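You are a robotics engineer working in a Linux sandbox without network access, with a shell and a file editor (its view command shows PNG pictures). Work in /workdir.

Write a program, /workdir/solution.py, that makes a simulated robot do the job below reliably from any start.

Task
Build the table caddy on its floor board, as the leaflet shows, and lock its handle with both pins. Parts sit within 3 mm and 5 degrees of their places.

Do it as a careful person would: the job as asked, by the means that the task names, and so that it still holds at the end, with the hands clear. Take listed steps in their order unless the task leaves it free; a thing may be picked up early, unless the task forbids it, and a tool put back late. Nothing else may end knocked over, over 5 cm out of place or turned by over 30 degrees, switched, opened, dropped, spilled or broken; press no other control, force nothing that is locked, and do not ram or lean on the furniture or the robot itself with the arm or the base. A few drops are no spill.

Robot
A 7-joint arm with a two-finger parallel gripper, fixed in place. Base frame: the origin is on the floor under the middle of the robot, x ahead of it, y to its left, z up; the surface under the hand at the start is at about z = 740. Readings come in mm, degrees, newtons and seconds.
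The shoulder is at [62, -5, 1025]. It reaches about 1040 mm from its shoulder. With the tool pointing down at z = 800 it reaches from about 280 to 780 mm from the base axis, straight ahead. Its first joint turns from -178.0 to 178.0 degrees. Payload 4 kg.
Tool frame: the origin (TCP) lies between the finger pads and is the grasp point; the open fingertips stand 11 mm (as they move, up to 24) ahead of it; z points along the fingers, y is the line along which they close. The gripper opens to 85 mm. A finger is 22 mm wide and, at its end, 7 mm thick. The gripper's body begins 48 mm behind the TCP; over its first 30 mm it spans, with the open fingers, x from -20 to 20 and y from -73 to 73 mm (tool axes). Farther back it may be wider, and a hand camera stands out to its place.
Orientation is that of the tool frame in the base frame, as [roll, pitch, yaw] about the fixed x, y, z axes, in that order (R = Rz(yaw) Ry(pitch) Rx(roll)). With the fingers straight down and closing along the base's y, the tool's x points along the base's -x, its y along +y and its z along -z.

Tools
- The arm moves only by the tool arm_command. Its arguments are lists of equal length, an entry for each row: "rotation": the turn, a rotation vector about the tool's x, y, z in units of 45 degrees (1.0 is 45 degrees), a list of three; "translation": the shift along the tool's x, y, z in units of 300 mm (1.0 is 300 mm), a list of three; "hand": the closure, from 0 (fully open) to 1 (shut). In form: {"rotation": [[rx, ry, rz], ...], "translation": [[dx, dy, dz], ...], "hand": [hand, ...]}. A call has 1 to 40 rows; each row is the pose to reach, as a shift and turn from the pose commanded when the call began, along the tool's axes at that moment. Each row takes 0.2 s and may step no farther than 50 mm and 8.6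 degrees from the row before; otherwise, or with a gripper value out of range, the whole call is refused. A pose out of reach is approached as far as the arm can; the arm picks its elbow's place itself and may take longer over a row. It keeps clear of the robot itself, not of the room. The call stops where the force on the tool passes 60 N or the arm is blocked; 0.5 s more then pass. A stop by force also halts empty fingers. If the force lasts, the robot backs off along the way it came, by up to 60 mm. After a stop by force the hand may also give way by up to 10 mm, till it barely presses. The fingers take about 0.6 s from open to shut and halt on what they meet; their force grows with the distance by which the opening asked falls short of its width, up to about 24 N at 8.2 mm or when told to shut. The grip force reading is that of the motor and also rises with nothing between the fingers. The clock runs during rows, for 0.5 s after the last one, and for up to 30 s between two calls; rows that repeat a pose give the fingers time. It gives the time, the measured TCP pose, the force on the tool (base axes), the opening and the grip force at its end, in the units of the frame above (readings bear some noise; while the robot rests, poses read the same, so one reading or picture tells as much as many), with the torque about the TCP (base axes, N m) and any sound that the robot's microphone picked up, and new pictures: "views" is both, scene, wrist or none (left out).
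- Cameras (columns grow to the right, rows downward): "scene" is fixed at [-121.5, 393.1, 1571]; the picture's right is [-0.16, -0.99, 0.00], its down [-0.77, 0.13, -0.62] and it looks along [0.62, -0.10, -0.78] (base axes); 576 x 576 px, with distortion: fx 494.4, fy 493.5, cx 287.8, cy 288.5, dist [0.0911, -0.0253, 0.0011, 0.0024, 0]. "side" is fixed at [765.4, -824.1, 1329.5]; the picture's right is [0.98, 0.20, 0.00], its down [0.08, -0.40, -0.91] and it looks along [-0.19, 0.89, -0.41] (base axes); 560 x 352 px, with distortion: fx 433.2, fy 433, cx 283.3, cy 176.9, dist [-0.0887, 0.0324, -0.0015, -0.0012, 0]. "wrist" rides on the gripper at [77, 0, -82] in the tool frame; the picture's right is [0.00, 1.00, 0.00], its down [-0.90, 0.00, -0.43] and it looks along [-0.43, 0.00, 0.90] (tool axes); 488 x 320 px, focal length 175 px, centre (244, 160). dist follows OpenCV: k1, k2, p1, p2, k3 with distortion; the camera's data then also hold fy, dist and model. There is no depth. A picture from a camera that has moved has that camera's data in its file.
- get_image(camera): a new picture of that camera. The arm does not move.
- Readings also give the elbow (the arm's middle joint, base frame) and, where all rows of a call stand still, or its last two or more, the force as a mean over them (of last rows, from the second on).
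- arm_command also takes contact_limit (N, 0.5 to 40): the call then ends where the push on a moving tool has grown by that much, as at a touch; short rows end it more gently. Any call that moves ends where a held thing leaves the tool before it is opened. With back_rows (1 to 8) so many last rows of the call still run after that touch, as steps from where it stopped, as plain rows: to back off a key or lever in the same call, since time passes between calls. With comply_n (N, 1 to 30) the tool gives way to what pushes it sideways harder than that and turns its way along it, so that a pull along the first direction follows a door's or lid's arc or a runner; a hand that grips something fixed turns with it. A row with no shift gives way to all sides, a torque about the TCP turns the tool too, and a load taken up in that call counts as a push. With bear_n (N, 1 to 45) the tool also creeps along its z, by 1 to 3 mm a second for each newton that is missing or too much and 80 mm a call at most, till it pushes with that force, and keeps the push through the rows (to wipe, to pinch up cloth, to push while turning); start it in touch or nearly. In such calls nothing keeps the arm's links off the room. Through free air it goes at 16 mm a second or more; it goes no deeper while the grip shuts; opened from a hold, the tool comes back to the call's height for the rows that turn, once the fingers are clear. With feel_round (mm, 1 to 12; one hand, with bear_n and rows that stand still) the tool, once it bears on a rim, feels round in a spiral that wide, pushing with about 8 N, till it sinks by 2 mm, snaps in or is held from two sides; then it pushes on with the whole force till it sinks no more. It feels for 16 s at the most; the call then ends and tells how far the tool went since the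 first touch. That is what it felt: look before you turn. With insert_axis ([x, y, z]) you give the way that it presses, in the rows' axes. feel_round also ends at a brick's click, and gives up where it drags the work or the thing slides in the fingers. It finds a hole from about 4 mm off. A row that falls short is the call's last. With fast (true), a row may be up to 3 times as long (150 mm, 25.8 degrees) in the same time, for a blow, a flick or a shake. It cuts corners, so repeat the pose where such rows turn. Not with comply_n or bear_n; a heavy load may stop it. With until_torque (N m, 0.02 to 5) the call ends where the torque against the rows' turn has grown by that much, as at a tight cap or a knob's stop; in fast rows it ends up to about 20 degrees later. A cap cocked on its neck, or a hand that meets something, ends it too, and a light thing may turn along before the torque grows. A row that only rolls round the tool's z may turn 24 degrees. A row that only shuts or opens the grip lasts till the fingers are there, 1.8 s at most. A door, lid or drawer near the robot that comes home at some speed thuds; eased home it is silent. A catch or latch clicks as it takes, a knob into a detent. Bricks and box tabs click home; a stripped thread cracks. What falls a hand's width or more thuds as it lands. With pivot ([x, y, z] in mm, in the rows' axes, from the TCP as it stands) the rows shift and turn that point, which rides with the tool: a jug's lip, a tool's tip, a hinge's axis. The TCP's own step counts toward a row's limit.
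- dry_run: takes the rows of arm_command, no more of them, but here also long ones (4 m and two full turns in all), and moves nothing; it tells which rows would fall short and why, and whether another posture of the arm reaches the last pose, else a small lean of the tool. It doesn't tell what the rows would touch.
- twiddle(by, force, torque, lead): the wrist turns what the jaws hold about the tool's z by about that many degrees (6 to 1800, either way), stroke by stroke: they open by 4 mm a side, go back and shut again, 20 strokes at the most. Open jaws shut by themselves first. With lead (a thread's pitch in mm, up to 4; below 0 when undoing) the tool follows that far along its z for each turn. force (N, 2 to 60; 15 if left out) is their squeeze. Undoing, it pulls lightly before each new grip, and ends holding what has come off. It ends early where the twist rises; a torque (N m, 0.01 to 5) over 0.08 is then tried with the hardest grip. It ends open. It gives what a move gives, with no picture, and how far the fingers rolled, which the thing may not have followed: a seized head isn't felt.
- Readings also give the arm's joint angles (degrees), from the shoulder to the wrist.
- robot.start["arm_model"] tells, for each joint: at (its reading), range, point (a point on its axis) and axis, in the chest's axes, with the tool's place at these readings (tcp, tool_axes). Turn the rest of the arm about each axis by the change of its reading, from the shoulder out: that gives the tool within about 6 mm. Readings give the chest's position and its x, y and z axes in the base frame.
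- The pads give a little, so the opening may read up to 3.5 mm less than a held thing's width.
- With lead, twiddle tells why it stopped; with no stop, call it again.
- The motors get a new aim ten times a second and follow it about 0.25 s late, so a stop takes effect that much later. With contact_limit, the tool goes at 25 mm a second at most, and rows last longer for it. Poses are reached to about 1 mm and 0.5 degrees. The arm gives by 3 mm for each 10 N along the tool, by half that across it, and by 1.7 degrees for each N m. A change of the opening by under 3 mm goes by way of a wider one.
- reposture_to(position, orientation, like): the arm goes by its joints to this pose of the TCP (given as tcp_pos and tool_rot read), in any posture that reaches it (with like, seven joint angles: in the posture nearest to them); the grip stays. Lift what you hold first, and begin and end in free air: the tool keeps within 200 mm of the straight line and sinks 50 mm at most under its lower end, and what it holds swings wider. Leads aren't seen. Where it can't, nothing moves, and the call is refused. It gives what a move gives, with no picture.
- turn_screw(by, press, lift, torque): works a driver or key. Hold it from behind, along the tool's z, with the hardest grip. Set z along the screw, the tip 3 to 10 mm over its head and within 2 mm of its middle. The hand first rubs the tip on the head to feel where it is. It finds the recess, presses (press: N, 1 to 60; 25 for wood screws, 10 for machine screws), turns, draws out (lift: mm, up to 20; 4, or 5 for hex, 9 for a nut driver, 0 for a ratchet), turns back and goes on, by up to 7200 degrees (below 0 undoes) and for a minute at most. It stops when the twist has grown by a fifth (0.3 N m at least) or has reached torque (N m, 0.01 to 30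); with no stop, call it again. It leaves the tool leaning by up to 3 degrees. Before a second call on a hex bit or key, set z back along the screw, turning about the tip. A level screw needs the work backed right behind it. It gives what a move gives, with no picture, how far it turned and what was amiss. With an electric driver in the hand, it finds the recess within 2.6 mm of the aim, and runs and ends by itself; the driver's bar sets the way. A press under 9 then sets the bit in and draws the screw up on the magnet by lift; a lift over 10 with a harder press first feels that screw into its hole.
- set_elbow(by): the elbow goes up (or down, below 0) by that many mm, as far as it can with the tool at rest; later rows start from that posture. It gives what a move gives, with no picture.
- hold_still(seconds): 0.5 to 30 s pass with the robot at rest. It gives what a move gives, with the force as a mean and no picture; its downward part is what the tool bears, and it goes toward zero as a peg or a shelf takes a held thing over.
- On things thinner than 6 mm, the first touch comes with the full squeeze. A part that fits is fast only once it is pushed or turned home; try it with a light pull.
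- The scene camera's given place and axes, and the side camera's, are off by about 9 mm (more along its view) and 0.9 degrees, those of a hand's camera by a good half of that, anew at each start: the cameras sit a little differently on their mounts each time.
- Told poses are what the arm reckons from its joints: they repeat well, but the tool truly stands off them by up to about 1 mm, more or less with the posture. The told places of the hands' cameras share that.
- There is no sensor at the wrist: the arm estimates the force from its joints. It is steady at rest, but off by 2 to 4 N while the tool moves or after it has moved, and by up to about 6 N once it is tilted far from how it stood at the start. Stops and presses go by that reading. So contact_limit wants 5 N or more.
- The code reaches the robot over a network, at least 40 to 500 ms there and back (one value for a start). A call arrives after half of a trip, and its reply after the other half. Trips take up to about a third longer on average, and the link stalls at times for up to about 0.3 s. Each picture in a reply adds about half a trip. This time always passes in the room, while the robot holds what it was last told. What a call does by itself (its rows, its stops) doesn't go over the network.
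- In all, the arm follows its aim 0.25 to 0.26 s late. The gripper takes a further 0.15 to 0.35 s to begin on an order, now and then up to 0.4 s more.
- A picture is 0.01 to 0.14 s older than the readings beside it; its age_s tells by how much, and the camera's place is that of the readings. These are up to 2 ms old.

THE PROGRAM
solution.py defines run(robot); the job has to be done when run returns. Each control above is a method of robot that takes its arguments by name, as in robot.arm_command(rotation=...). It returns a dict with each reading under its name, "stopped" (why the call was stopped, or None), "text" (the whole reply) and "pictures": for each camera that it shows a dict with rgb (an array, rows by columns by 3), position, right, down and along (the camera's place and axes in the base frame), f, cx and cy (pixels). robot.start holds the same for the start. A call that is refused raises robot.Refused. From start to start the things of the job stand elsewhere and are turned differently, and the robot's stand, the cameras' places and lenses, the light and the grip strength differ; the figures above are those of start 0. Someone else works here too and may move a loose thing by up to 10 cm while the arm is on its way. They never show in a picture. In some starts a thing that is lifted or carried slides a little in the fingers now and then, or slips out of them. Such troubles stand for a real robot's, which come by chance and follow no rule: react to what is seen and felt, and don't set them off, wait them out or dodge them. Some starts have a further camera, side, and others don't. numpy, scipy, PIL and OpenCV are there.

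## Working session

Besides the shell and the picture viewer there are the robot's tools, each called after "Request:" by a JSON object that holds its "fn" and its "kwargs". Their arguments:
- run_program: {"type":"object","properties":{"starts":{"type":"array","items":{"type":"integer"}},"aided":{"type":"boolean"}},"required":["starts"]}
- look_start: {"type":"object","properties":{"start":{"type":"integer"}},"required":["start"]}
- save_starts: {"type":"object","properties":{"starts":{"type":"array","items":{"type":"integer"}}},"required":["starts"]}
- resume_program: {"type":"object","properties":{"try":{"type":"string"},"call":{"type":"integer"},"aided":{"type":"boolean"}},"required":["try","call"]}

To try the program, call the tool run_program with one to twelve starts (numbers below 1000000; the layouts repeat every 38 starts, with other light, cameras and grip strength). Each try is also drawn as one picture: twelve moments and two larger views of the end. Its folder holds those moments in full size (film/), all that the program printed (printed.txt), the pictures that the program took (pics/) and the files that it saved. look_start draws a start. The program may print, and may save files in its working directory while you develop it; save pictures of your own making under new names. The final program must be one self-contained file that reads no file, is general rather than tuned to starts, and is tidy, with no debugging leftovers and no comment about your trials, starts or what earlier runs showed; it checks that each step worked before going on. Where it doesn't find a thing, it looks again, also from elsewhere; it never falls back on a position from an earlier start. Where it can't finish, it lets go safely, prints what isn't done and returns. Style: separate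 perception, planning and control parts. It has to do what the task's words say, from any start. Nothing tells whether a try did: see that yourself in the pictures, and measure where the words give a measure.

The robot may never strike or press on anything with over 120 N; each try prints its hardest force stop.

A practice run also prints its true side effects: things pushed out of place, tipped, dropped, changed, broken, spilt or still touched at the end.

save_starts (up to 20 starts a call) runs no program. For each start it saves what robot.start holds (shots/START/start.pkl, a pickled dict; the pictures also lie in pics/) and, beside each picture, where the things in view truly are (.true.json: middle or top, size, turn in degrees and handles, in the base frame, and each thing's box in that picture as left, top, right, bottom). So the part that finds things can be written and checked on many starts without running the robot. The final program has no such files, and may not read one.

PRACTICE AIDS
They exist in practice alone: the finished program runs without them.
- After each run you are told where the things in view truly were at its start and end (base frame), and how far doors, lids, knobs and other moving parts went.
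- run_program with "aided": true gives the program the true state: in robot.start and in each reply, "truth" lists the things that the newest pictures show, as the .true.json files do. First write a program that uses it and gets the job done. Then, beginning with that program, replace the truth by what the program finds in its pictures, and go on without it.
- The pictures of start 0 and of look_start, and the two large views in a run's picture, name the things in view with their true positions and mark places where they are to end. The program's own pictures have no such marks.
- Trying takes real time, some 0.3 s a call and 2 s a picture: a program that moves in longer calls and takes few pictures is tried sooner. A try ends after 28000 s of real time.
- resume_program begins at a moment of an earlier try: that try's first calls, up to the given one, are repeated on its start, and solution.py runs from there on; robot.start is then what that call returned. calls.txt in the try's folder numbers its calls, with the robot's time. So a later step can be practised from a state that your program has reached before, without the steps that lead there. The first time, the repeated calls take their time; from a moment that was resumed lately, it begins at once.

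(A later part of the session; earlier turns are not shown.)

```bash
cd /workdir && cat src/a_models.py src/b_fit.py
```

```text
"""Builds the table caddy: end boards, side rails, divider, handle bar and two pins.

Sections: geometry, models of the parts and of the hand, perception, planning, control, the job.
Lengths are in mm and angles in degrees; a pose is a 4 x 4 matrix in the robot's base frame.
"""
import collections
import contextlib
import functools
import itertools

import cv2
import numpy as np
from scipy.spatial import cKDTree
from scipy.spatial.transform import Rotation

# ======================================================================================
# Geometry
# ======================================================================================

X, Y, Z = np.eye(3)


def turn(vector):
    """Rotation matrix of a rotation vector in degrees."""
    return Rotation.from_rotvec(np.asarray(vector, float), degrees=True).as_matrix()


def turn_vector(matrix):
    return Rotation.from_matrix(matrix).as_rotvec(degrees=True)


def pose(position=(0, 0, 0), rotation=None):
    result = np.eye(4)
    result[:3, 3] = position
    if rotation is not None:
        result[:3, :3] = rotation
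    return result


def flat(x, y, z, yaw=0.0):
    return pose((x, y, z), turn(Z * yaw))


def inverse(frame):
    return pose(-frame[:3, :3].T @ frame[:3, 3], frame[:3, :3].T)


def apply(frame, points):
    return np.asarray(points, float) @ frame[:3, :3].T + frame[:3, 3]


def shifted(frame, offset):
    return pose(frame[:3, 3] + offset, frame[:3, :3])


def unit(vector):
    return vector / np.maximum(np.linalg.norm(vector, axis=-1, keepdims=True), 1e-9)


def bearing(vector):
    return np.degrees(np.arctan2(vector[1], vector[0]))


def wrap(angle):
    return (angle + 180.0) % 360.0 - 180.0


def gap(first, second):
    """Distance and angle between two poses."""
    return (np.linalg.norm(first[:3, 3] - second[:3, 3]),
            np.linalg.norm(turn_vector(first[:3, :3].T @ second[:3, :3])))


def in_pad_plane(change):
    """What is left of a change of pose, in the tool's axes, once flat pads have closed on the thing."""
    return pose(change[:3, 3] * (1, 0, 1), turn(turn_vector(change[:3, :3]) * Y))


class Boxes:
    """A set of oriented boxes, for lines of sight and for clearances."""

    def __init__(self, centre, half, axes):
        self.centre = np.reshape(centre, (-1, 3)).astype(float)
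        self.half = np.reshape(half, (-1, 3)).astype(float)
        self.axes = np.reshape(axes, (-1, 3, 3)).astype(float)

    @staticmethod
    def span(x, y, z):
        limits = np.sort(np.array([x, y, z], float))
        return Boxes(limits.mean(1), (limits[:, 1] - limits[:, 0]) / 2, np.eye(3))

    @staticmethod
    def beam(start, end, side, half_side, half_other, overhang=0.0):
        """A box from one point to another, with one of its cross axes along `side`."""
        start, end = np.asarray(start, float), np.asarray(end, float)
        along = unit(end - start)
        other = unit(np.cross(along, side))
        axes = np.column_stack([np.cross(other, along), other, along])
        return Boxes((start + end) / 2, (half_side, half_other, np.linalg.norm(end - start) / 2 + overhang), axes)

    @staticmethod
    def join(sets):
        sets = list(sets)
        if not sets:
            return Boxes([], [], [])
        return Boxes(*(np.concatenate([getattr(s, name) for s in sets]) for name in ("centre", "half", "axes")))

    def subset(self, chosen):
        return Boxes(self.centre[chosen], self.half[chosen], self.axes[chosen])

    def moved(self, frame):
        return Boxes(apply(frame, self.centre), self.half, frame[:3, :3] @ self.axes)

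    def grown(self, margin):
        return Boxes(self.centre, self.half + margin, self.axes)

    def corners(self):
        signs = np.array(list(itertools.product((-1, 1), repeat=3)))
        return (self.centre[:, None] + np.einsum("bij,bkj->bki", self.axes, signs * self.half[:, None])).reshape(-1, 3)

    def distance_to(self, points):
        """Signed distance of each point to the nearest box (negative inside)."""
        excess = np.abs(np.einsum("pbi,bij->pbj", points[:, None] - self.centre, self.axes)) - self.half
        return (np.linalg.norm(np.maximum(excess, 0), axis=2) + np.minimum(excess.max(2), 0)).min(1)

    def hide(self, eye, points):
        """For each point, whether a box lies between it and the eye."""
        hidden = np.zeros(len(points), bool)
        rays = points - eye
        length = np.linalg.norm(rays, axis=1)
        offset = self.centre - eye
        along = offset @ (rays / length[:, None]).T
        radius = np.linalg.norm(self.half, axis=1)[:, None]
        near = ((offset ** 2).sum(1)[:, None] - along ** 2 < radius ** 2) & (along - radius < length)
        box, ray = np.nonzero(near)
        origin = np.einsum("bi,bij->bj", -offset, self.axes)[box]
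        step = np.einsum("ni,nij->nj", rays[ray], self.axes[box])
        step[np.abs(step) < 1e-9] = 1e-9
        first, second = (-self.half[box] - origin) / step, (self.half[box] - origin) / step
        enter, leave = np.minimum(first, second).max(1), np.maximum(first, second).min(1)
        hidden[ray[(enter < leave) & (enter < 1 - 0.5 / length[ray]) & (leave > 0)]] = True
        return hidden

    def clearance(self, other, enough=40.0):
        """A lower bound of the distance between two sets (separating axes), capped at `enough`."""
        offset = other.centre - self.centre[:, None]
        reach = np.linalg.norm(self.half, axis=1)[:, None] + np.linalg.norm(other.half, axis=1)
        i, j = np.nonzero(np.linalg.norm(offset, axis=2) - reach < enough)
        if len(i) == 0:
            return enough
        a, b = self.axes[i].transpose(0, 2, 1), other.axes[j].transpose(0, 2, 1)
        crossed = np.cross(a[:, :, None], b[:, None]).reshape(-1, 9, 3)
        size = np.linalg.norm(crossed, axis=2, keepdims=True)
        axes = np.concatenate([a, b, np.where(size > 0.05, crossed / np.maximum(size, 0.05), a[:, :1])], axis=1)
        apart = (np.abs(axes @ offset[i, j][..., None]) - np.abs(axes @ self.axes[i]) @ self.half[i][..., None]
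                 - np.abs(axes @ other.axes[j]) @ other.half[j][..., None])
        return min(enough, apart.max(1).min())


# ======================================================================================
# Models
# ======================================================================================

TABLE_Z = 740.0
TABLE = Boxes.span((-2000, 2000), (-2000, 2000), (TABLE_Z - 50, TABLE_Z))
SLOT_X = 95.0          # end boards from the middle of the floor
RAIL_Y = 42.0          # side rails from the middle of the floor
RAIL_Z = 42.0          # middle of rails and divider above the floor
HOLE_Z = 145.0         # the handle's axis above the floor
END_TOP = 171.0
TENON = 15.4
PIN_X = 106.0          # pin holes from the middle of the handle bar
PIN_SHANK = 24.0
PIN_HEAD = 32.0
LEAFLET_LEAN = 28.5
LEAFLET_HEIGHT = 301.0


class Shape:
    """A rigid thing: its edges (two ends, two face normals), its solid boxes and its wood."""

    def __init__(self, wood, edges, boxes, twins=()):
        self.wood = wood
        self.edges = np.array(edges, float).reshape(-1, 4, 3)
        self.boxes = Boxes.join(boxes)
        self.twins = [np.eye(4)] + [pose(rotation=turn(axis * 180)) for axis in twins]
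        self.corners = self.boxes.corners()
        self.low, self.high = self.corners.min(0), self.corners.max(0)
        self.middle = (self.low + self.high) / 2
        self.long_axis = np.eye(3)[np.argmax(self.high - self.low)]


def prism_edges(outline, half, frame=np.eye(4)):
    """Edges of an x-z outline (anticlockwise; clockwise for a hole) drawn out along y."""
    points = np.array([(x, 0.0, z) for x, z in outline])
    following = np.roll(points, -1, axis=0)
    normals = unit(np.cross(Y, following - points))
    edges = []
    for i, (a, b, normal) in enumerate(zip(points, following, normals)):
        edges += [(a + side * half * Y, b + side * half * Y, normal, side * Y) for side in (-1, 1)]
        if normal @ normals[i - 1] < 0.9:
            edges.append((a - half * Y, a + half * Y, normal, normals[i - 1]))
    return [(*apply(frame, edge[:2]), *(np.array(edge[2:]) @ frame[:3, :3].T)) for edge in edges]


def post_edges(rings, frame=np.eye(4)):
    """Edges of a stack of rectangles (half x, half y, z), lowest first."""
    signs = np.array([(1, -1), (1, 1), (-1, 1), (-1, -1)])
    points = np.array([[(sx * hx, sy * hy, z) for sx, sy in signs] for hx, hy, z in rings], float)
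    sides = unit(np.cross(np.roll(points, -1, axis=1)[:-1] - points[:-1], points[1:] - points[:-1]))
    faces = np.concatenate([np.tile(-Z, (1, 4, 1)), sides, np.tile(Z, (1, 4, 1))])
    edges = []
    for level, i in itertools.product(range(len(rings)), range(4)):
        edges.append((points[level, i], points[level, (i + 1) % 4], faces[level, i], faces[level + 1, i]))
        if level:
            edges.append((points[level - 1, i], points[level, i], faces[level, i], faces[level, i - 1]))
    return [(*apply(frame, edge[:2]), *(np.array(edge[2:]) @ frame[:3, :3].T)) for edge in edges]


def mirrored(right_half):
    return list(right_half) + [(-x, z) for x, z in reversed(right_half)]


def opening(x, z, half_x, half_z):
    return [(x - half_x, z - half_z), (x - half_x, z + half_z), (x + half_x, z + half_z), (x + half_x, z - half_z)]


def both_sides(x, y, z):
    return [Boxes.span(np.multiply(x, side), y, z) for side in (-1, 1)]


def floor_shape():
    """Origin in the middle of the top face; x is the long way."""
    lying = pose((0, 0, -8), turn(X * 90))
    edges = prism_edges(mirrored([(120, -56), (120, 56)]), 8, lying)
    for side in (-1, 1):
        rim = prism_edges(opening(side * SLOT_X, 0, 6.3, 20.3), 8, lying)
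        edges += [edge for edge in rim if min(edge[0][2], edge[1][2]) > -1]
    z = (-16, 0)
    boxes = [Boxes.span((-88.7, 88.7), (-56, 56), z), Boxes.span((-120, 120), (20.3, 56), z),
             Boxes.span((-120, 120), (-56, -20.3), z), *both_sides((101.3, 120), (-56, 56), z)]
    return Shape("orange", edges, boxes, [Z])


def end_board_shape():
    """Origin in the middle of the shoulder line above the tenon; y is the thickness."""
    outline = mirrored([(20, -TENON), (20, 0), (56, 0), (56, 60), (47.4, 60), (46.35, 59), (46.35, 42), (37.65, 42),
                        (37.65, 59), (36.6, 60), (33, 60), (20, 115), (20, 158), (17, 166), (10, END_TOP)])
    edges = [edge for edge in prism_edges(outline, 6) if max(edge[0][2], edge[1][2]) > -0.1
             and min(edge[0][2], edge[1][2]) > -0.1]
    edges += post_edges([(19, 4.5, -TENON), (20, 6, 1.8 - TENON), (20, 6, 0)])[:-8]
    edges += [(np.array([sx * 20, sy * 6, 1.8 - TENON]), np.array([sx * 20, sy * 6, 0]), sx * X, sy * Y)
              for sx in (-1, 1) for sy in (-1, 1)]
    edges += prism_edges(opening(0, HOLE_Z, 8.5, 8.5), 6)
    y = (-6, 6)
    boxes = [Boxes.span((-20, 20), y, (1.8 - TENON, HOLE_Z - 8.5)), Boxes.span((-19, 19), (-4.5, 4.5), (-TENON, 0)),
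             Boxes.span((-56, 56), y, (0, 42)), Boxes.span((-37.6, 37.6), y, (42, 59.6)),
             Boxes.span((-16.5, 16.5), y, (HOLE_Z + 8.5, 166)), Boxes.span((-10, 10), y, (166, END_TOP)),
             *both_sides((46.4, 56), y, (42, 59.8)), *both_sides((8.5, 20), y, (HOLE_Z - 8.5, 158.5))]
    boxes += [Boxes.beam((side * 26.2, 0, 58.4), (side * 13.2, 0, 113.4), Y, 6, 7) for side in (-1, 1)]
    return Shape("orange", edges, boxes, [Z])


def slat_shape(half_length, notch_x, notch_half, top_notch):
    """A side rail or the divider. Origin in its middle; y is the thickness; the two notches face down."""
    inner, outer = notch_x - notch_half, notch_x + notch_half
    half = [(inner - 1.2, -18), (inner, -16.8), (inner, 0), (outer, 0), (outer, -16.8), (outer + 1.2, -18),
            (half_length, -18), (half_length, 14), (half_length - 4, 18)]
    if top_notch:
        half += [(top_notch + 1.2, 18), (top_notch, 16.8), (top_notch, 0)]
    y = (-4, 4)
    boxes = [Boxes.span((-inner, inner), y, (-18, 0)), *both_sides((outer, half_length), y, (-18, 14)),
             *both_sides((top_notch + 0.6 if top_notch else 0, half_length - 3.8), y, (0, 18))]
    return Shape("pale", prism_edges(mirrored(half), 4), boxes, [Z])


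def bar_shape():
    """Origin in its middle; x is the long way and the pin holes run along z."""
    edges = post_edges([(5.3, 5.3, -124.9), (8, 8, -120), (8, 8, 120), (5.3, 5.3, 124.9)], pose(rotation=turn(Y * 90)))
    for side in (-1, 1):
        rim = prism_edges(opening(side * PIN_X, 0, 3.3, 3.3), 8, pose(rotation=turn(X * 90)))
        edges += [edge for edge in rim if abs(edge[0][2] - edge[1][2]) < 1]
    boxes = [Boxes.span((-120, 120), (-8, 8), (-8, 8)), Boxes.span((-124.9, 124.9), (-5.3, 5.3), (-5.3, 5.3))]
    return Shape("yellow", edges, boxes, [X, Y, Z])


def pin_shape():
    """Origin under the head; y is the thickness. Its edges are rounded, so it looks a little smaller than it is."""
    tip, taper = 0.3 - PIN_SHANK, 4 - PIN_SHANK
    edges = post_edges([(7.5, 3.5, 0.5), (7.5, 3.5, PIN_HEAD - 0.5)])
    edges += [edge for edge in post_edges([(1.4, 1.4, tip), (2.65, 2.65, taper), (2.65, 2.65, 0)])
              if min(edge[0][2], edge[1][2]) < -1]
    boxes = [Boxes.span((-7.5, 7.5), (-3.5, 3.5), (0.5, PIN_HEAD - 0.5)),
             Boxes.span((-2.65, 2.65), (-2.65, 2.65), (taper, 0.5)), Boxes.span((-1.4, 1.4), (-1.4, 1.4), (tip, 0))]
    return Shape("dark", edges, boxes, [Z])


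def parts_board_shape(holders, pockets=()):
    """Origin in the middle of the board's top.

    Holders are blocks (x, y, half x, half y, height); `pockets` has the half sizes of the first ones' hollows.
    """
    edges = post_edges([(105, 135, -9), (105, 135, 0)])
    boxes = [Boxes.span((-105, 105), (-135, 135), (-9, 0))]
    for (x, y, half_x, half_y, height), pocket in itertools.zip_longest(holders, pockets):
        edges += post_edges([(half_x, half_y, 0), (half_x, half_y, height)], pose((x, y, 0)))[4:]
        walls = [Boxes.span((-half_x, half_x), (-half_y, half_y), (0, height))]
        if pocket:
            walls = both_sides((pocket[0], half_x), (-half_y, half_y), (0, height))
            walls += [Boxes.span((-half_x, half_x), (side * pocket[1], side * half_y), (0, height)) for side in (-1, 1)]
        boxes.append(Boxes.join(walls).moved(pose((x, y, 0))))
    return Shape("board", edges, boxes)


def leaflet_shape():
    """Origin in the middle of the sheet's lower edge; the sheet leans back toward +y."""
    leaning = pose(rotation=turn(X * -LEAFLET_LEAN))
    edges = post_edges([(210, 0.5, 0), (210, 0.5, LEAFLET_HEIGHT)], leaning)
    edges = [edge for edge in edges if min(apply(inverse(leaning), edge[:2])[:, 1]) < 0]
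    return Shape("paper", edges, [Boxes.span((-210, 210), (-0.5, 0.5), (0, LEAFLET_HEIGHT)).moved(leaning)])


FLOOR = floor_shape()
END_BOARD = end_board_shape()
RAIL = slat_shape(116, SLOT_X, 6.35, 4.35)
DIVIDER = slat_shape(56, RAIL_Y, 4.35, 0)
BAR = bar_shape()
PIN = pin_shape()
LEAFLET = leaflet_shape()
< truncated lines 330-392 >
...s((0, 0, -150), (36, 36, 50), turn(Z * yaw)), Boxes((0, 0, -280), (43, 43, 80), turn(Z * yaw))]
    for side in (-1, 1):
        joint, heel = (0, side * (inner + 7), tip - 43), (0, side * (inner + 25), tip - 50)
        knuckle = (0, side * (56 + 22 * share - 15 * share ** 2), -65 - 23 * share)
        boxes += [Boxes.beam((0, side * 12.7, -76), joint, X, 18, 6, 4), Boxes.beam(joint, heel, X, 14, 6, 3),
                  Boxes.beam(heel, knuckle, X, 14, 6.5, 6), Boxes.beam((0, side * 31, -84), knuckle, X, 8, 9)]
    return Boxes.join(boxes)


def hand_boxes(width):
    return Boxes.join([finger_boxes(width), palm_boxes(width)])


# ======================================================================================
# Perception
# ======================================================================================

class Body:
    """A thing in the room. Its pose is kept relative to the thing that it sits in, if any."""

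    def __init__(self, name, shape, local=None, parent=None):
        self.name, self.shape, self.parent = name, shape, parent
        self.local = np.eye(4) if local is None else local
        self.anchor = self.local        # where it was set down; its play in a socket is reckoned from there

    @property
    def pose(self):
        return self.parent.pose @ self.local if self.parent else self.local

    def put(self, frame, parent=None):
        self.parent = parent
        self.local = self.anchor = inverse(parent.pose) @ frame if parent else frame

    def boxes(self):
        return self.shape.boxes.moved(self.pose)

    def middle(self):
        return apply(self.pose, self.shape.middle)

    def lineage(self):
        return [self] + (self.parent.lineage() if self.parent else [])


class View:
    """A picture with its camera. `mount` is a Body whose pose corrects the camera's told place."""

    def __init__(self, name, picture, mount, robot_boxes):
        self.name, self.mount, self.robot_boxes = name, mount, robot_boxes
        self.rgb = np.asarray(picture["rgb"])
        self.image = self.rgb.astype(np.float32)
        axes = np.column_stack([picture["right"], picture["down"], picture["along"]])
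        self.told = pose(picture["position"], Rotation.from_matrix(axes).as_matrix())
        self.focal = np.array([picture["f"], picture.get("fy") or picture["f"]], float)
        self.centre = np.array([picture["cx"], picture["cy"]], float) - 0.5    # told from the first pixel's corner
        self.distortion = np.array(picture["dist"], float) if picture.get("dist") is not None else np.zeros(5)
        self.size = np.array(self.rgb.shape[1::-1])
        self.slack = Body("slack", None)

    @property
    def pose(self):
        return self.told @ self.mount.local @ self.slack.local

    def project(self, points):
        """Pixel places (far outside for what is behind or beside the camera) and camera coordinates."""
        local = apply(inverse(self.pose), points)
        plane = local[..., :2] / np.maximum(local[..., 2:], 1.0)
        x, y = plane[..., 0], plane[..., 1]
        k1, k2, p1, p2, k3 = self.distortion
        r2 = x * x + y * y
        scale = 1 + r2 * (k1 + r2 * (k2 + r2 * k3))
        bent = np.stack([x * scale + 2 * p1 * x * y + p2 * (r2 + 2 * x * x),
                         y * scale + p1 * (r2 + 2 * y * y) + 2 * p2 * x * y], axis=-1)
        outside = (local[..., 2] < 15) | (r2 > 1.4 * np.sum((self.size / 2 / self.focal) ** 2))
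        return np.where(outside[..., None], -1e4, bent * self.focal + self.centre), local

    def shows(self, pixels, margin=3):
        return np.all((pixels >= margin) & (pixels <= self.size - 1 - margin), axis=-1)

    def sees(self, points, solids):
        """Which points lie in the picture with nothing in front of them."""
        seen = self.shows(self.project(points)[0])
        seen[seen] = ~Boxes.join([solids, self.robot_boxes]).hide(self.pose[:3, 3], points[seen])
        return seen


def lookup(image, pixels):
    """Bilinear values of an image at an (n, m, 2) array of pixel places."""
    pixels = pixels.astype(np.float32)
    blocks = [cv2.remap(image, pixels[i:i + 30000], None, cv2.INTER_LINEAR, borderMode=cv2.BORDER_REPLICATE)
              for i in range(0, len(pixels), 30000)]
    return np.concatenate(blocks)


class EdgeSamples:
    """Points on the edges of some bodies that a view should show."""

    def __init__(self, view, bodies, solids, spacing=3.0):
        self.view, self.bodies = view, bodies
        eye = view.pose[:3, 3]
        columns = []
        for index, body in enumerate(bodies):
            edges = body.shape.edges
            local_eye = apply(inverse(body.pose), eye)
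            middles = edges[:, :2].mean(1)
            facing = np.einsum("eki,ei->ek", edges[:, 2:], unit(local_eye - middles))
            along = edges[:, 1] - edges[:, 0]
            sight = middles - local_eye
            pixels = view.focal[0] * np.linalg.norm(np.cross(along, unit(sight)), axis=1) / np.linalg.norm(sight, axis=1)
            counts = np.where((facing.max(1) > 0) & (pixels > 2.5), np.clip(pixels / spacing, 1, 70), 0).astype(int)
            edge = np.repeat(np.arange(len(edges)), counts)
            rank = np.arange(len(edge)) - np.repeat(np.cumsum(counts) - counts, counts)
            inset = np.minimum(0.8 / pixels[edge], 0.3)
            share = inset + (1 - 2 * inset) * (rank + 0.5) / counts[edge]
            points = edges[edge, 0] + share[:, None] * along[edge]
            lifted = apply(body.pose, points + 0.15 * unit(edges[edge, 2] + edges[edge, 3]))
            keep = view.sees(lifted, solids) if len(edge) else np.zeros(0, bool)
            columns.append((np.full(keep.sum(), index), edge[keep] + 1000 * index, points[keep],
                            unit(along[edge[keep]]), facing[edge[keep]].min(1) < 0.03))
        self.owner, self.edge, self.points, self.directions, self.outline = (np.concatenate(c) for c in zip(*columns))
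        self.count = len(self.owner)
        if self.count:
            self.place()
            crowding = self.nearest_parallel()
            self.blur = np.minimum(crowding, 3.5 - crowding).clip(0)
            _, edge, members = np.unique(self.edge, return_inverse=True, return_counts=True)
            self.shared_variance = members[edge] * (0.12 + 0.45 * self.blur) ** 2    # one edge's samples err alike

    def place(self):
        frames = np.array([body.pose for body in self.bodies])[self.owner]
        self.world = np.einsum("nij,nj->ni", frames[:, :3, :3], self.points) + frames[:, :3, 3]
        self.pixels, self.local = self.view.project(self.world)
        ahead = self.view.project(self.world + 0.2 * np.einsum("nij,nj->ni", frames[:, :3, :3], self.directions))[0]
        self.tangent = unit(ahead - self.pixels)
        self.normal = self.tangent[:, ::-1] * (-1, 1)

    def nearest_parallel(self):
        """Pixels from each sample to the next edge beside it; close edges blur into one."""
        pairs = cKDTree(self.pixels).query_pairs(5.0, output_type="ndarray")
        i, j = np.concatenate([pairs, pairs[:, ::-1]]).T
        offset = self.pixels[j] - self.pixels[i]
        beside = ((self.edge[i] != self.edge[j]) & (np.abs(np.sum(self.tangent[i] * self.tangent[j], axis=1)) > 0.9)
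                  & (np.abs(np.sum(offset * self.tangent[i], axis=1)) < 2.2))
        distance = np.full(self.count, 9.0)
        np.minimum.at(distance, i[beside], np.abs(np.sum(offset * self.normal[i], axis=1))[beside])
        return distance

    def profile(self, reach):
        """Places along each sample's normal, half a pixel apart, with the picture's slope and contrast there."""
        self.place()
        steps = np.arange(-np.ceil(reach) - 2, np.ceil(reach) + 2.01, 0.5)
        line = self.pixels[:, None] + steps[:, None] * self.normal[:, None]
        colours = sum(lookup(self.view.image, line + shift * self.tangent[:, None]) for shift in (-1, 0, 1)) / 3
        slope = np.linalg.norm(colours[:, 3:] - colours[:, :-3], axis=2)
        level = (colours[:, 1:-2].mean(2) + colours[:, 2:-1].mean(2)) / 2
        return (steps[3:] + steps[:-3]) / 2, slope, slope / (level + 40)

    def measure(self, reach):
        """Offset along the normal to the likeliest edge in the picture, and that edge's contrast."""
        places, slope, contrast = self.profile(reach)
        places, middle, contrast = places[1:-1], slope[:, 1:-1], contrast[:, 1:-1]
        peak = (middle >= slope[:, :-2]) & (middle > slope[:, 2:]) & (np.abs(places) <= reach + 0.25)
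        merit = np.where(peak, np.minimum(contrast, 0.35) * np.exp(-0.8 * (places / reach) ** 2), 0)
        best, rows = merit.argmax(1), np.arange(self.count)
        left, top, right = (slope[rows, best + k] for k in range(3))
        offset = places[best] + 0.25 * (right - left) / np.maximum(2 * top - left - right, 1e-6)
        return offset, np.where(merit[rows, best] > 0, contrast[rows, best], 0.0)

    def jacobian(self, unknowns):
        """Pixels along each sample's normal for each mm and degree that the unknown bodies and cameras move."""
        x, y, z = self.local.T
        scaled = self.normal * self.view.focal / z[:, None]
        pull = np.column_stack([scaled, -(scaled[:, 0] * x + scaled[:, 1] * y) / z]) @ self.view.pose[:3, :3].T
        movers = [(mover, mover.pose, 1, self.owner == i) for i, body in enumerate(self.bodies) for mover in body.lineage()]
        movers += [(mover, self.view.pose, -1, slice(None)) for mover in (self.view.mount, self.view.slack)]
        rows = np.zeros((self.count, len(unknowns), 6))
        for mover, frame, sign, which in movers:
            if mover in unknowns:
                moment = np.cross(self.world[which] - frame[:3, 3], pull[which]) * np.radians(1)
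                rows[which, unknowns.index(mover)] = sign * np.hstack([pull[which] @ frame[:3, :3], moment @ frame[:3, :3]])
        return rows.reshape(self.count, -1)


def spread(shift, angle):
    """Standard deviations of a pose along and about its own three axes."""
    return np.concatenate([np.broadcast_to(shift, 3), np.broadcast_to(angle, 3)]).astype(float)


def solids_of(bodies):
    return Boxes.join(body.boxes() for body in bodies).grown(-0.05)


def visible_edges(views, bodies, everything):
    solids = solids_of(everything)
    return [samples for samples in (EdgeSamples(view, bodies, solids) for view in views) if samples.count]


def move_by(unknowns, step):
    for body, change in zip(unknowns, step.reshape(-1, 6)):
        body.local = body.local @ pose(change[:3], turn(change[3:]))


def search_edges(views, tracked, everything, freedom):
    """Tries thousands of moves of the bodies in `freedom` (Body: spread) and makes the one that hits most edges."""
    unknowns, deviation = list(freedom), np.concatenate(list(freedom.values()))
    samples = visible_edges(views, tracked, everything)
    if not samples:
        return
    random, reach = np.random.default_rng(0), 40
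    rows = np.concatenate([s.jacobian(unknowns) for s in samples]) * deviation
    strength = np.concatenate([np.minimum(s.profile(reach)[2] / 0.2, 1) * (0.5 + 0.5 * s.outline[:, None]) for s in samples])
    chosen = random.permutation(np.nonzero(np.linalg.norm(rows, axis=1) > 0.5)[0])[:500]
    if len(chosen) < 6:
        return
    rows, strength = rows[chosen], strength[chosen].astype(np.float32)
    trials = np.vstack([np.zeros(len(deviation)), 1.3 * random.normal(size=(4000, len(deviation)))])
    for pixels in (5.0, 3.0, 2.0, 1.2, 0.7, 0.4):
        blurred = cv2.GaussianBlur(strength, (41, 1), max(pixels, 1.0))
        columns = np.clip(np.round(2 * trials @ rows.T + strength.shape[1] // 2).astype(int), 0, strength.shape[1] - 1)
        merit = blurred[np.arange(len(rows)), columns].mean(1) - 0.003 * np.sum(trials ** 2, axis=1)
        best = trials[np.argsort(-merit)[:40]]
        shape = np.linalg.inv(rows.T @ rows / len(rows) / (0.6 * pixels) ** 2 + 6 * np.eye(len(deviation)))
        noise = random.normal(size=(1600, len(deviation))) @ np.linalg.cholesky(shape).T
        trials = np.vstack([best, np.repeat(best, 40, axis=0) + noise])
    move_by(unknowns, best[0] * deviation)


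def fit_edges(views, tracked, everything, freedom, search=False, reaches=(3, 2, 1.3)):
    """Moves the bodies and cameras in `freedom` (Body: spread) till the tracked edges lie on those in the pictures.

    Returns the remaining standard deviations of each of them.
    """
    unknowns = list(freedom)
    prior = [body.local.copy() for body in unknowns]
    stiffness = np.concatenate(list(freedom.values())) ** -2.0
    normal_matrix = np.diag(stiffness)
    if search:
        search_edges(views, tracked, everything, freedom)
    for reach in reaches:
        samples = visible_edges(views, tracked, everything)
        for _ in range(2 if samples else 0):
            offsets, contrast = np.concatenate([s.measure(reach) for s in samples], axis=1)
            rows = np.concatenate([s.jacobian(unknowns) for s in samples])
            variance = (0.15 + 0.02 / np.maximum(contrast, 1e-3)) ** 2 + np.concatenate([s.shared_variance for s in samples])
            changes = [inverse(start) @ body.local for start, body in zip(prior, unknowns)]
            drift = np.concatenate([np.r_[c[:3, 3], turn_vector(c[:3, :3])] for c in changes])
            step = np.zeros(len(stiffness))
            for width in (1.0, 0.5, 0.3, 0.3):
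                weights = (contrast > 0.04) / variance / (1 + ((offsets - rows @ step) / (width * reach)) ** 2) ** 2
                normal_matrix = rows.T @ (rows * weights[:, None]) + np.diag(stiffness)
                step = np.linalg.solve(normal_matrix, rows.T @ (weights * offsets) - stiffness * drift)
            move_by(unknowns, step)
    return dict(zip(unknowns, np.sqrt(np.diag(np.linalg.inv(normal_matrix))).reshape(-1, 6)))


def edge_mask(view, bodies):
    """1 where an edge of these bodies runs through the picture, else 0."""
    mask = np.zeros(view.rgb.shape[:2], np.float32)
    for samples in visible_edges([view], bodies, bodies) if bodies else []:
        strokes = samples.pixels[:, None] + np.array([[-1.5], [1.5]]) * samples.tangent[:, None]
        cv2.polylines(mask, np.round(strokes).astype(np.int32), False, 1)
    return cv2.GaussianBlur(mask, (3, 3), 0)


def edge_support(views, bodies, everything, masks=None):
    """The share of these bodies' outlines that the pictures confirm, and how many points were tried.

    `masks` gives, for each view, the edges that other things account for; these prove nothing.
    """
    found = tried = 0
    for samples in visible_edges(views, bodies, everything):
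        offset, contrast = samples.measure(1.5)
        telling = samples.outline & (lookup(masks[samples.view], samples.pixels[None])[0] < 0.3 if masks else True)
        found += np.sum((np.clip(contrast / 0.08, 0, 1) * (np.abs(offset) < 0.8 + 0.5 * samples.blur))[telling])
        tried += np.sum(telling)
    return found / max(tried, 1), tried
```

```bash
cd /workdir && sed -n 326,396p src/a_models.py; cat src/c_find.py
```

```text
DIVIDER = slat_shape(56, RAIL_Y, 4.35, 0)
BAR = bar_shape()
PIN = pin_shape()
LEAFLET = leaflet_shape()
END_KIT = parts_board_shape([(-60, 45, 18.9, 33, 17.9), (5, 45, 18.9, 33, 17.9), (70, -60, 11.7, 11.7, 26),
                             (70, 20, 11.7, 11.7, 26), (-30, -93.8, 20, 4, 12), (-30, -76.2, 20, 4, 12)],
                            [(6.9, 21), (6.9, 21), (3.7, 3.7), (3.7, 3.7)])
RAIL_KIT = parts_board_shape([(x + side * 8.8, y, 4, 12, 12) for x in (15, 73) for y in (-60, 60) for side in (-1, 1)])
KITS = {"end kit": END_KIT, "rail kit": RAIL_KIT}

# Each part: its shape, the board that it is delivered on and its place there.
PARTS = {
    "end board 1": (END_BOARD, "end kit", flat(5, 45, 17.9, 90)),
    "end board 2": (END_BOARD, "end kit", flat(-60, 45, 17.9, 90)),
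    "side rail 1": (RAIL, "rail kit", flat(15, 0, 18, 90)),
    "side rail 2": (RAIL, "rail kit", flat(73, 0, 18, 90)),
    "divider": (DIVIDER, "end kit", flat(-30, -85, 18, 0)),
    "pin 1": (PIN, "end kit", flat(70, -60, 26, 90)),
    "pin 2": (PIN, "end kit", flat(70, 20, 26, 90)),
}

HOLDER_DEPTH = {END_BOARD: TENON, RAIL: 12.0, DIVIDER: 12.0, PIN: PIN_SHANK}

# Slots in which a slat can stand on end: the board, the slot's foot, its depth and how far the slat may lean in it.
STANDS = [*(("end kit", flat(x, 45, 0, 90), 18.0, 13) for x in (-60, 5)), ("end kit", flat(-30, -85, 0), 12.0, 5),
          *(("rail kit", flat(x, y, 0, 90), 12.0, 5) for x in (15, 73) for y in (-60, 60))]

# Where the leaflet puts the parts: the pins in the handle bar's frame, the others in the floor board's.
SEATS = {
    END_BOARD: [flat(x, 0, 0, 90) for x in (-SLOT_X, SLOT_X)],
    RAIL: [flat(0, y, RAIL_Z) for y in (-RAIL_Y, RAIL_Y)],
    DIVIDER: [flat(0, 0, RAIL_Z, 90)],
    BAR: [flat(0, 0, HOLE_Z)],
    PIN: [flat(x, 0, 8, 90) for x in (-PIN_X, PIN_X)],
}
SEAT_DEPTH = {END_BOARD: TENON, RAIL: 36.0, DIVIDER: 36.0, PIN: PIN_SHANK}

FULL_OPENING = 85.0
HAND_CAMERA = np.array([77.0, 0.0, -82.0])


def fingertip(width):
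    """How far the fingertips stand ahead of the TCP at this opening."""
    return np.sqrt(57.15 ** 2 - (width / 2 - 5.7) ** 2) - 32.9


@functools.lru_cache(64)
def finger_boxes(width):
    """The two pads with their backs, in the tool frame."""
    tip, inner = fingertip(width), width / 2
    boxes = []
    for side in (-1, 1):
        y = side * np.array([inner, inner + 6.5])
        boxes += [Boxes.span((-11, 11), y, (tip - 37.5, tip - 2.5)), Boxes.span((-8.5, 8.5), y, (tip - 3, tip)),
                  Boxes.span((-7.5, 7.5), side * np.array([inner + 6.5, inner + 13.5]), (tip - 45, tip - 6))]
    return Boxes.join(boxes)


@functools.lru_cache(64)
def palm_boxes(width):
    """The finger links, the gripper's body, its cameras and the wrist, in the tool frame."""
    tip, inner, share = fingertip(width), width / 2, width / FULL_OPENING
    boxes = [Boxes.span((-20, 20), (-24, 24), (-70, -48.5)), Boxes.span((-20, 20), (-43, 43), (-102, -64)),
             Boxes.span((-56, -34), (-18, 18), (-122, -83)), Boxes.span((35, 82), (-46, 46), (-170, -136)),
             Boxes((84, 0, -97), (13, 14, 13), turn(Y * -25.4)), Boxes.beam((35, 0, -122), (72, 0, -107), Y, 8, 5)]
    for yaw in (0, 45):
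        boxes += [Boxes((0, 0, -150), (36, 36, 50), turn(Z * yaw)), Boxes((0, 0, -280), (43, 43, 80), turn(Z * yaw))]
    for side in (-1, 1):
        joint, heel = (0, side * (inner + 7), tip - 43), (0, side * (inner + 25), tip - 50)
        knuckle = (0, side * (56 + 22 * share - 15 * share ** 2), -65 - 23 * share)
        boxes += [Boxes.beam((0, side * 12.7, -76), joint, X, 18, 6, 4), Boxes.beam(joint, heel, X, 14, 6, 3),
LOOK_ALIKES = {"orange": ["orange", "paper", "dark"], "dark": ["dark"], "pale": ["pale", "yellow", "paper"],
               "yellow": ["pale", "yellow", "paper"]}


def colour_features(view):
    """Warmth (red over blue), brightness and redness (red over what the warmth accounts for) of each pixel, in logs."""
    red, green, blue = np.log(cv2.GaussianBlur(view.image, (0, 0), 0.7) + 4).transpose(2, 0, 1)
    return red - blue, (red + green + blue) / 3, cv2.GaussianBlur(red - 1.92 * green + 0.92 * blue, (0, 0), 0.8)


def usual_colour(view):
    """The colour features of the table, which fills most of the middle of a distant picture."""
    rows, columns = (slice(n // 5, n - n // 5) for n in view.rgb.shape[:2])
    return tuple(np.median(feature[rows, columns]) for feature in colour_features(view))


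@functools.lru_cache(32)
def wood_likeness(view, wood, usual):
    """For each pixel, from 0 to about 1, how much it looks like this wood."""
    warmth, brightness, redness = (feature - level for feature, level in zip(colour_features(view), usual))
    if wood == "orange":
        return np.clip((warmth - 0.15) / 0.35, 0, 1)
    if wood == "dark":
        return np.clip((redness - 0.02) / 0.09, 0, 1.5) * np.clip((0.2 - brightness) / 0.4, 0, 1)
    if wood == "paper":
        return np.clip((0.03 - warmth) / 0.15, 0, 1) * np.clip((brightness + 0.3) / 0.4, 0, 1)
    yellowness = (-0.008 - cv2.GaussianBlur(redness, (0, 0), 1.0)) / 0.04
    return np.clip(yellowness + np.clip(brightness / 1.2, 0, 0.5), 0, 1) * np.clip((0.62 - warmth) / 0.15, 0, 1)


def uncovered(view, boxes):
    """1 where none of the boxes shows in the picture, else 0."""
    mask = np.ones(view.rgb.shape[:2], np.float32)
    for corners in view.project(boxes.corners())[0].reshape(-1, 8, 2):
        corners = corners[corners[:, 0] > -5e3]
        if len(corners) > 2:
            cv2.fillConvexPoly(mask, cv2.convexHull(np.round(corners).astype(np.int32)), 0)
    return mask


def probes(shape, frame, count=60):
    """Points on the most telling face of a shape, and points just around that face."""
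    axes = frame[:3, :3] @ shape.boxes.axes[0]
    corners = shape.corners @ shape.boxes.axes[0]
    low, high = corners.min(0), corners.max(0)
    normal = np.argmax((1 if shape.wood in ("orange", "paper") else np.abs(axes[2])) / (high - low))
    border = np.clip(0.08 * np.median(high - low), 6, 16)
    ranges = [np.arange(a - border + 1, b + border, max(2.0, border / 3)) for a, b in zip(low, high)]
    ranges[normal] = [high[normal] if axes[2, normal] > 0 else low[normal]]
    grid = np.stack(np.meshgrid(*ranges), axis=-1).reshape(-1, 3)
    distance = shape.boxes.distance_to(grid @ shape.boxes.axes[0].T)
    points = grid @ axes.T + frame[:3, 3]
    random = np.random.default_rng(0)
    return [random.permutation(points[chosen])[:count] for chosen in (distance < 0.5, distance > border / 2)]


def propose(views, usual, members, seed, centre, radius, covers, count, headings=(0, 360)):
    """The likeliest poses of a rigid group, found by its colours.

    `members` lists (shape, pose in the group); `seed` is the group's pose at x = y = 0 before it is turned about
    the vertical within `headings`; `covers` are boxes whose pixels say nothing. Returns (score, pose), best first.
    """
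    cell, level_step = 4.0, 4.0
    points, weights, woods = [], [], []
    for shape, local in members:
        for sign, group in zip((1, -1), probes(shape, seed @ local, 120 // len(members))):
            points += list(group)
            weights += [sign / len(group) / len(members)] * len(group)
            woods += [shape.wood] * len(group)
    points = np.array(points)
    extent = np.linalg.norm(points[:, :2], axis=1).max()
    pad, size = int(extent / cell) + 2, 2 * int(radius / cell) + 1
    ticks = cell * (np.arange(size + 2 * pad) - pad - size // 2)
    ground = np.stack(np.meshgrid(centre[0] + ticks, centre[1] + ticks, indexing="ij"), axis=-1)
    if np.ptp(points[:, 2]) > 60:
        level_step = 12.0
    keys = [(wood, level_step * round(z / level_step)) for wood, z in zip(woods, points[:, 2])]
    masks = [uncovered(view, Boxes.join([covers, view.robot_boxes])) for view in views]
    pictures = {wood: [np.dstack([wood_likeness(view, wood, usual[view.name]) * mask, mask])
                       for view, mask in zip(views, masks)] for wood in set(woods)}
    plans = {}
    for wood, z in set(keys):
        total = np.zeros(ground.shape, np.float32)
        for view, picture in zip(views, pictures[wood]):
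            pixels = view.project(np.dstack([ground, np.full(ground.shape[:2], z)]))[0].astype(np.float32)
            total += cv2.remap(picture, pixels, None, cv2.INTER_LINEAR)
        plans[wood, z] = (total[..., 0] + 0.04) / (total[..., 1] + 0.1)
    yaws = np.arange(*headings, 360 / np.clip(extent, 24, 120))
    scores = np.zeros((len(yaws), size, size), np.float32)
    for score, yaw in zip(scores, yaws):
        cells = np.round(points @ turn(Z * yaw).T / cell).astype(int) + pad
        for (i, j, _), key, weight in zip(cells, keys, weights):
            score += np.float32(weight) * plans[key][i:i + size, j:j + size]
    found = []
    for _ in range(count):
        k, i, j = np.unravel_index(scores.argmax(), scores.shape)
        found.append((scores[k, i, j], flat(*ground[i + pad, j + pad], 0, yaws[k]) @ seed))
        scores[np.abs(wrap(yaws - yaws[k])) < 20, max(i - 5, 0):i + 6, max(j - 5, 0):j + 6] = -1
    return found


def render(view, things):
    """The depth of the table and the known things at each pixel, and which wood shows there."""
    pixels = np.dstack(np.meshgrid(*map(np.arange, view.size))).astype(np.float32)
    matrix = np.vstack([np.column_stack([np.diag(view.focal), view.centre]), Z])
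    plane = cv2.undistortPoints(pixels.reshape(-1, 1, 2), matrix, view.distortion).reshape(pixels.shape)
    rays, eye = plane @ view.pose[:3, :2].T + view.pose[:3, 2], view.pose[:3, 3]
    depth = (TABLE_Z - eye[2]) / np.minimum(rays[..., 2], -0.01)
    woods = np.full(depth.shape, "table", "U6")
    for thing in things:
        boxes = thing.boxes()
        outlines = view.project(boxes.corners())[0].reshape(-1, 8, 2)
        for centre, half, axes, outline in zip(boxes.centre, boxes.half, boxes.axes, outlines):
            if outline.min() < -5e3 < outline.max():
                outline = np.array([(0, 0), view.size])
            (left, top), (right, bottom) = np.clip([outline.min(0) - 2, outline.max(0) + 3], 0, view.size).astype(int)
            window = np.s_[top:bottom, left:right]
            limits = (np.array([-half, half]) - (eye - centre) @ axes)[:, None, None] / (rays[window] @ axes + 1e-12)
            enter, leave = limits.min(0).max(2), limits.max(0).min(2)
            hit = (0 < enter) & (enter < leave) & (enter < depth[window])
            depth[window][hit], woods[window][hit] = enter[hit], thing.shape.wood
    return depth, woods


class Votes:
    """Where a picture shows a wood that the known things do not account for (1), or shows that it is not there (-1)."""

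    def __init__(self, view, things, wood, usual):
        self.view, (self.depth, woods) = view, render(view, things)
        clear = uncovered(view, view.robot_boxes)
        corners = Boxes.join(thing.boxes() for thing in things).corners() * (1, 1, 0) + TABLE_Z * Z
        among = view.project(np.random.default_rng(0).choice(corners, (2, 1500)).mean(0))[0]
        columns, rows = among[view.shows(among)].astype(int).T
        table = (woods[rows, columns] == "table") & (clear[rows, columns] > 0)
        if table.sum() > 30:
            usual = tuple(np.median(feature[rows[table], columns[table]]) for feature in colour_features(view))
        alike = cv2.dilate(np.isin(woods, LOOK_ALIKES[wood]).astype(np.uint8), np.ones((4, 4)))
        likeness, smooth = wood_likeness(view, wood, usual), cv2.GaussianBlur(view.image, (0, 0), 0.8)
        slope = np.hypot(*(np.linalg.norm(np.gradient(smooth, axis=axis), axis=2) for axis in (0, 1)))
        strange = cv2.dilate(likeness, np.ones((3, 3))) * (cv2.dilate(edge_mask(view, things), np.ones((3, 3))) < 0.2)
        edges = np.clip(slope / (smooth.mean(2) + 40) / 0.05 - 0.5, 0, 1) * np.minimum(strange, 1) * clear
        self.edges = cv2.GaussianBlur(cv2.dilate(edges, np.ones((2, 2))), (0, 0), 1.2)
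        self.faces = np.minimum(2 * likeness - 1, 1 - alike) * clear

    def at(self, points, votes):
        """The votes for these points; 0 for those that the picture does not show."""
        pixels, local = self.view.project(points)
        columns, rows = np.moveaxis(np.clip(np.round(pixels), 0, self.view.size - 1).astype(int), -1, 0)
        return votes[rows, columns] * (self.view.shows(pixels, 0) & (local[..., 2] < self.depth[rows, columns] + 5))


class Evidence:
    """What the colours in some pictures say of a lost part."""

    def __init__(self, views, things, shape, usual):
        self.shape, names = shape, [view.name for view in views]
        self.voters = [Votes(view, things, shape.wood, usual[view.name]) for view in views]
        self.weights = [1.0 if name == "wrist" else 1 / names.count(name) for name in names]

    def hull(self, points):
        """For each point, how clearly several pictures show the part's wood there."""
        votes = np.array([weight * voter.at(points, np.minimum(voter.faces + voter.edges, 1))
                          for voter, weight in zip(self.voters, self.weights)])
        return np.maximum(votes.sum(0) + np.minimum(votes, 0).sum(0) - 1.05, 0)

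    def covered(self, middles, rotations):
        """For each pose, how much of that wood the part covers, less what else it covers; about 1 at best."""
        points, facing, rim = (vectors @ rotations.transpose(0, 2, 1) for vectors in skin_of(self.shape))
        points, rim = points + middles[:, None], rim + middles[:, None]
        total = 0
        for voter, weight in zip(self.voters, self.weights):
            shown = np.maximum(np.einsum("nki,ni->nk", facing, unit(voter.view.pose[:3, 3] - middles)), 0)
            total += weight * (4 * np.mean(shown * voter.at(points, voter.faces), axis=1) + voter.at(rim, voter.edges).mean(1))
        return total / sum(self.weights) - 0.03 * np.maximum(TABLE_Z - 3 - points[..., 2].min(1), 0)


@functools.cache
def skin_of(shape, count=140):
    """Points spread evenly over a shape's surface, their normals, and points along its edges; all from its middle."""
    random, boxes = np.random.default_rng(0), shape.boxes
    areas = boxes.half.prod(1, keepdims=True) / boxes.half
    box, axis = np.divmod(random.choice(areas.size, 4000, p=areas.ravel() / areas.sum()), 3)
    normals = np.eye(3)[axis] * random.choice((-1, 1), (4000, 1))
    local = np.where(normals, normals, random.uniform(-1, 1, (4000, 3))) * boxes.half[box]
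    points, normals = (np.einsum("nij,nj->ni", boxes.axes[box], vectors) for vectors in (local, normals))
    points += boxes.centre[box]
    outer = boxes.distance_to(points + normals) > 0.7
    points, normals, chosen = points[outer], normals[outer], [0]
    distance = np.full(len(points), np.inf)
    while len(chosen) < count:
        last = chosen[-1]
        distance = np.minimum(distance, np.linalg.norm(points - points[last], axis=1) + 40 * (normals @ normals[last] < -0.5))
        chosen.append(distance.argmax())
    lengths = np.linalg.norm(shape.edges[:, 1] - shape.edges[:, 0], axis=1)
    edge, share = np.divmod(np.interp(np.linspace(0, lengths.sum(), count // 2, False), np.cumsum([0, *lengths]), range(len(lengths) + 1)), 1)
    ends = shape.edges[edge.astype(int)]
    return points[chosen] - shape.middle, normals[chosen], ends[:, 0] + share[:, None] * (ends[:, 1] - ends[:, 0]) - shape.middle


def search_poses(evidence, centre, radius, count):
    """The poses, however tilted, in which a lost part covers most of the wood that is unaccounted for.

    They start out along lines between points that several pictures vote for.
    """
    random, shape = np.random.default_rng(0), evidence.shape
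    skin, length = skin_of(shape)[0], np.max(shape.high - shape.low)
    cell = max(3.0, radius / 55)
    ticks = np.arange(-radius, radius + 1, cell)
    grid = np.stack(np.meshgrid(centre[0] + ticks, centre[1] + ticks, TABLE_Z + np.arange(3, 200, cell)), axis=-1).reshape(-1, 3)
    chances = evidence.hull(grid) ** 2
    if np.count_nonzero(chances) < 3:
        return []
    hull = grid[random.choice(len(grid), 500, p=chances / chances.sum())] + random.uniform(-cell, cell, (500, 3)) / 2
    pairs = cKDTree(hull).query_pairs(0.9 * length, output_type="ndarray")
    apart = np.linalg.norm(hull[pairs[:, 0]] - hull[pairs[:, 1]], axis=1)
    chances = np.minimum(apart, length / 2) / np.bincount(pairs.ravel())[pairs].sum(1)
    first, second = hull[random.permuted(pairs[random.choice(len(pairs), 6000, p=chances / chances.sum())], axis=1).T]
    along = unit(second - first)
    across = unit(np.cross(along, random.normal(size=along.shape)))
    rotations = np.roll(np.stack([along, across, np.cross(along, across)], axis=-1), shape.long_axis.argmax(), axis=-1)
    spare = length - np.linalg.norm(second - first, axis=1, keepdims=True)
    middles = (first + second) / 2 + along * spare * random.uniform(-0.5, 0.5, spare.shape)
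    scores = evidence.covered(middles, rotations)
    for keep, size in ((120, 0.05), (90, 0.04), (70, 0.03), (50, 0.02), (40, 0.014), (30, 0.01), (30, 0.007), (count, 0)):
        ranks, chosen = scores.copy(), []
        marks = (middles[:, None] + skin[:8] @ rotations.transpose(0, 2, 1)).reshape(len(ranks), -1)
        while len(chosen) < keep:       # the best, but not all at one place
            chosen.append(ranks.argmax())
            ranks -= 1.2 / keep * (np.linalg.norm(middles - middles[chosen[-1]], axis=1) < length / 2)
            ranks[np.linalg.norm(marks - marks[chosen[-1]], axis=1) < 0.2 * length] = -np.inf
        middles, rotations, scores = middles[chosen], rotations[chosen], scores[chosen]
        if size:
            steps = random.normal(size=(2, len(chosen), 24, 3)) * random.uniform(0.3, 1.3, (2, len(chosen), 24, 1)) * size
            steps[:, :, 0] = 0
            turns = Rotation.from_rotvec((steps[1] * (2.5 + 8 * shape.long_axis)).reshape(-1, 3)).as_matrix()
            middles = (middles[:, None] + steps[0] * length).reshape(-1, 3)
            rotations = np.repeat(rotations, 24, axis=0) @ turns
            scores = evidence.covered(middles, rotations)
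    return [pose(middle, rotation) @ pose(-shape.middle) for middle, rotation in zip(middles, rotations)]
```

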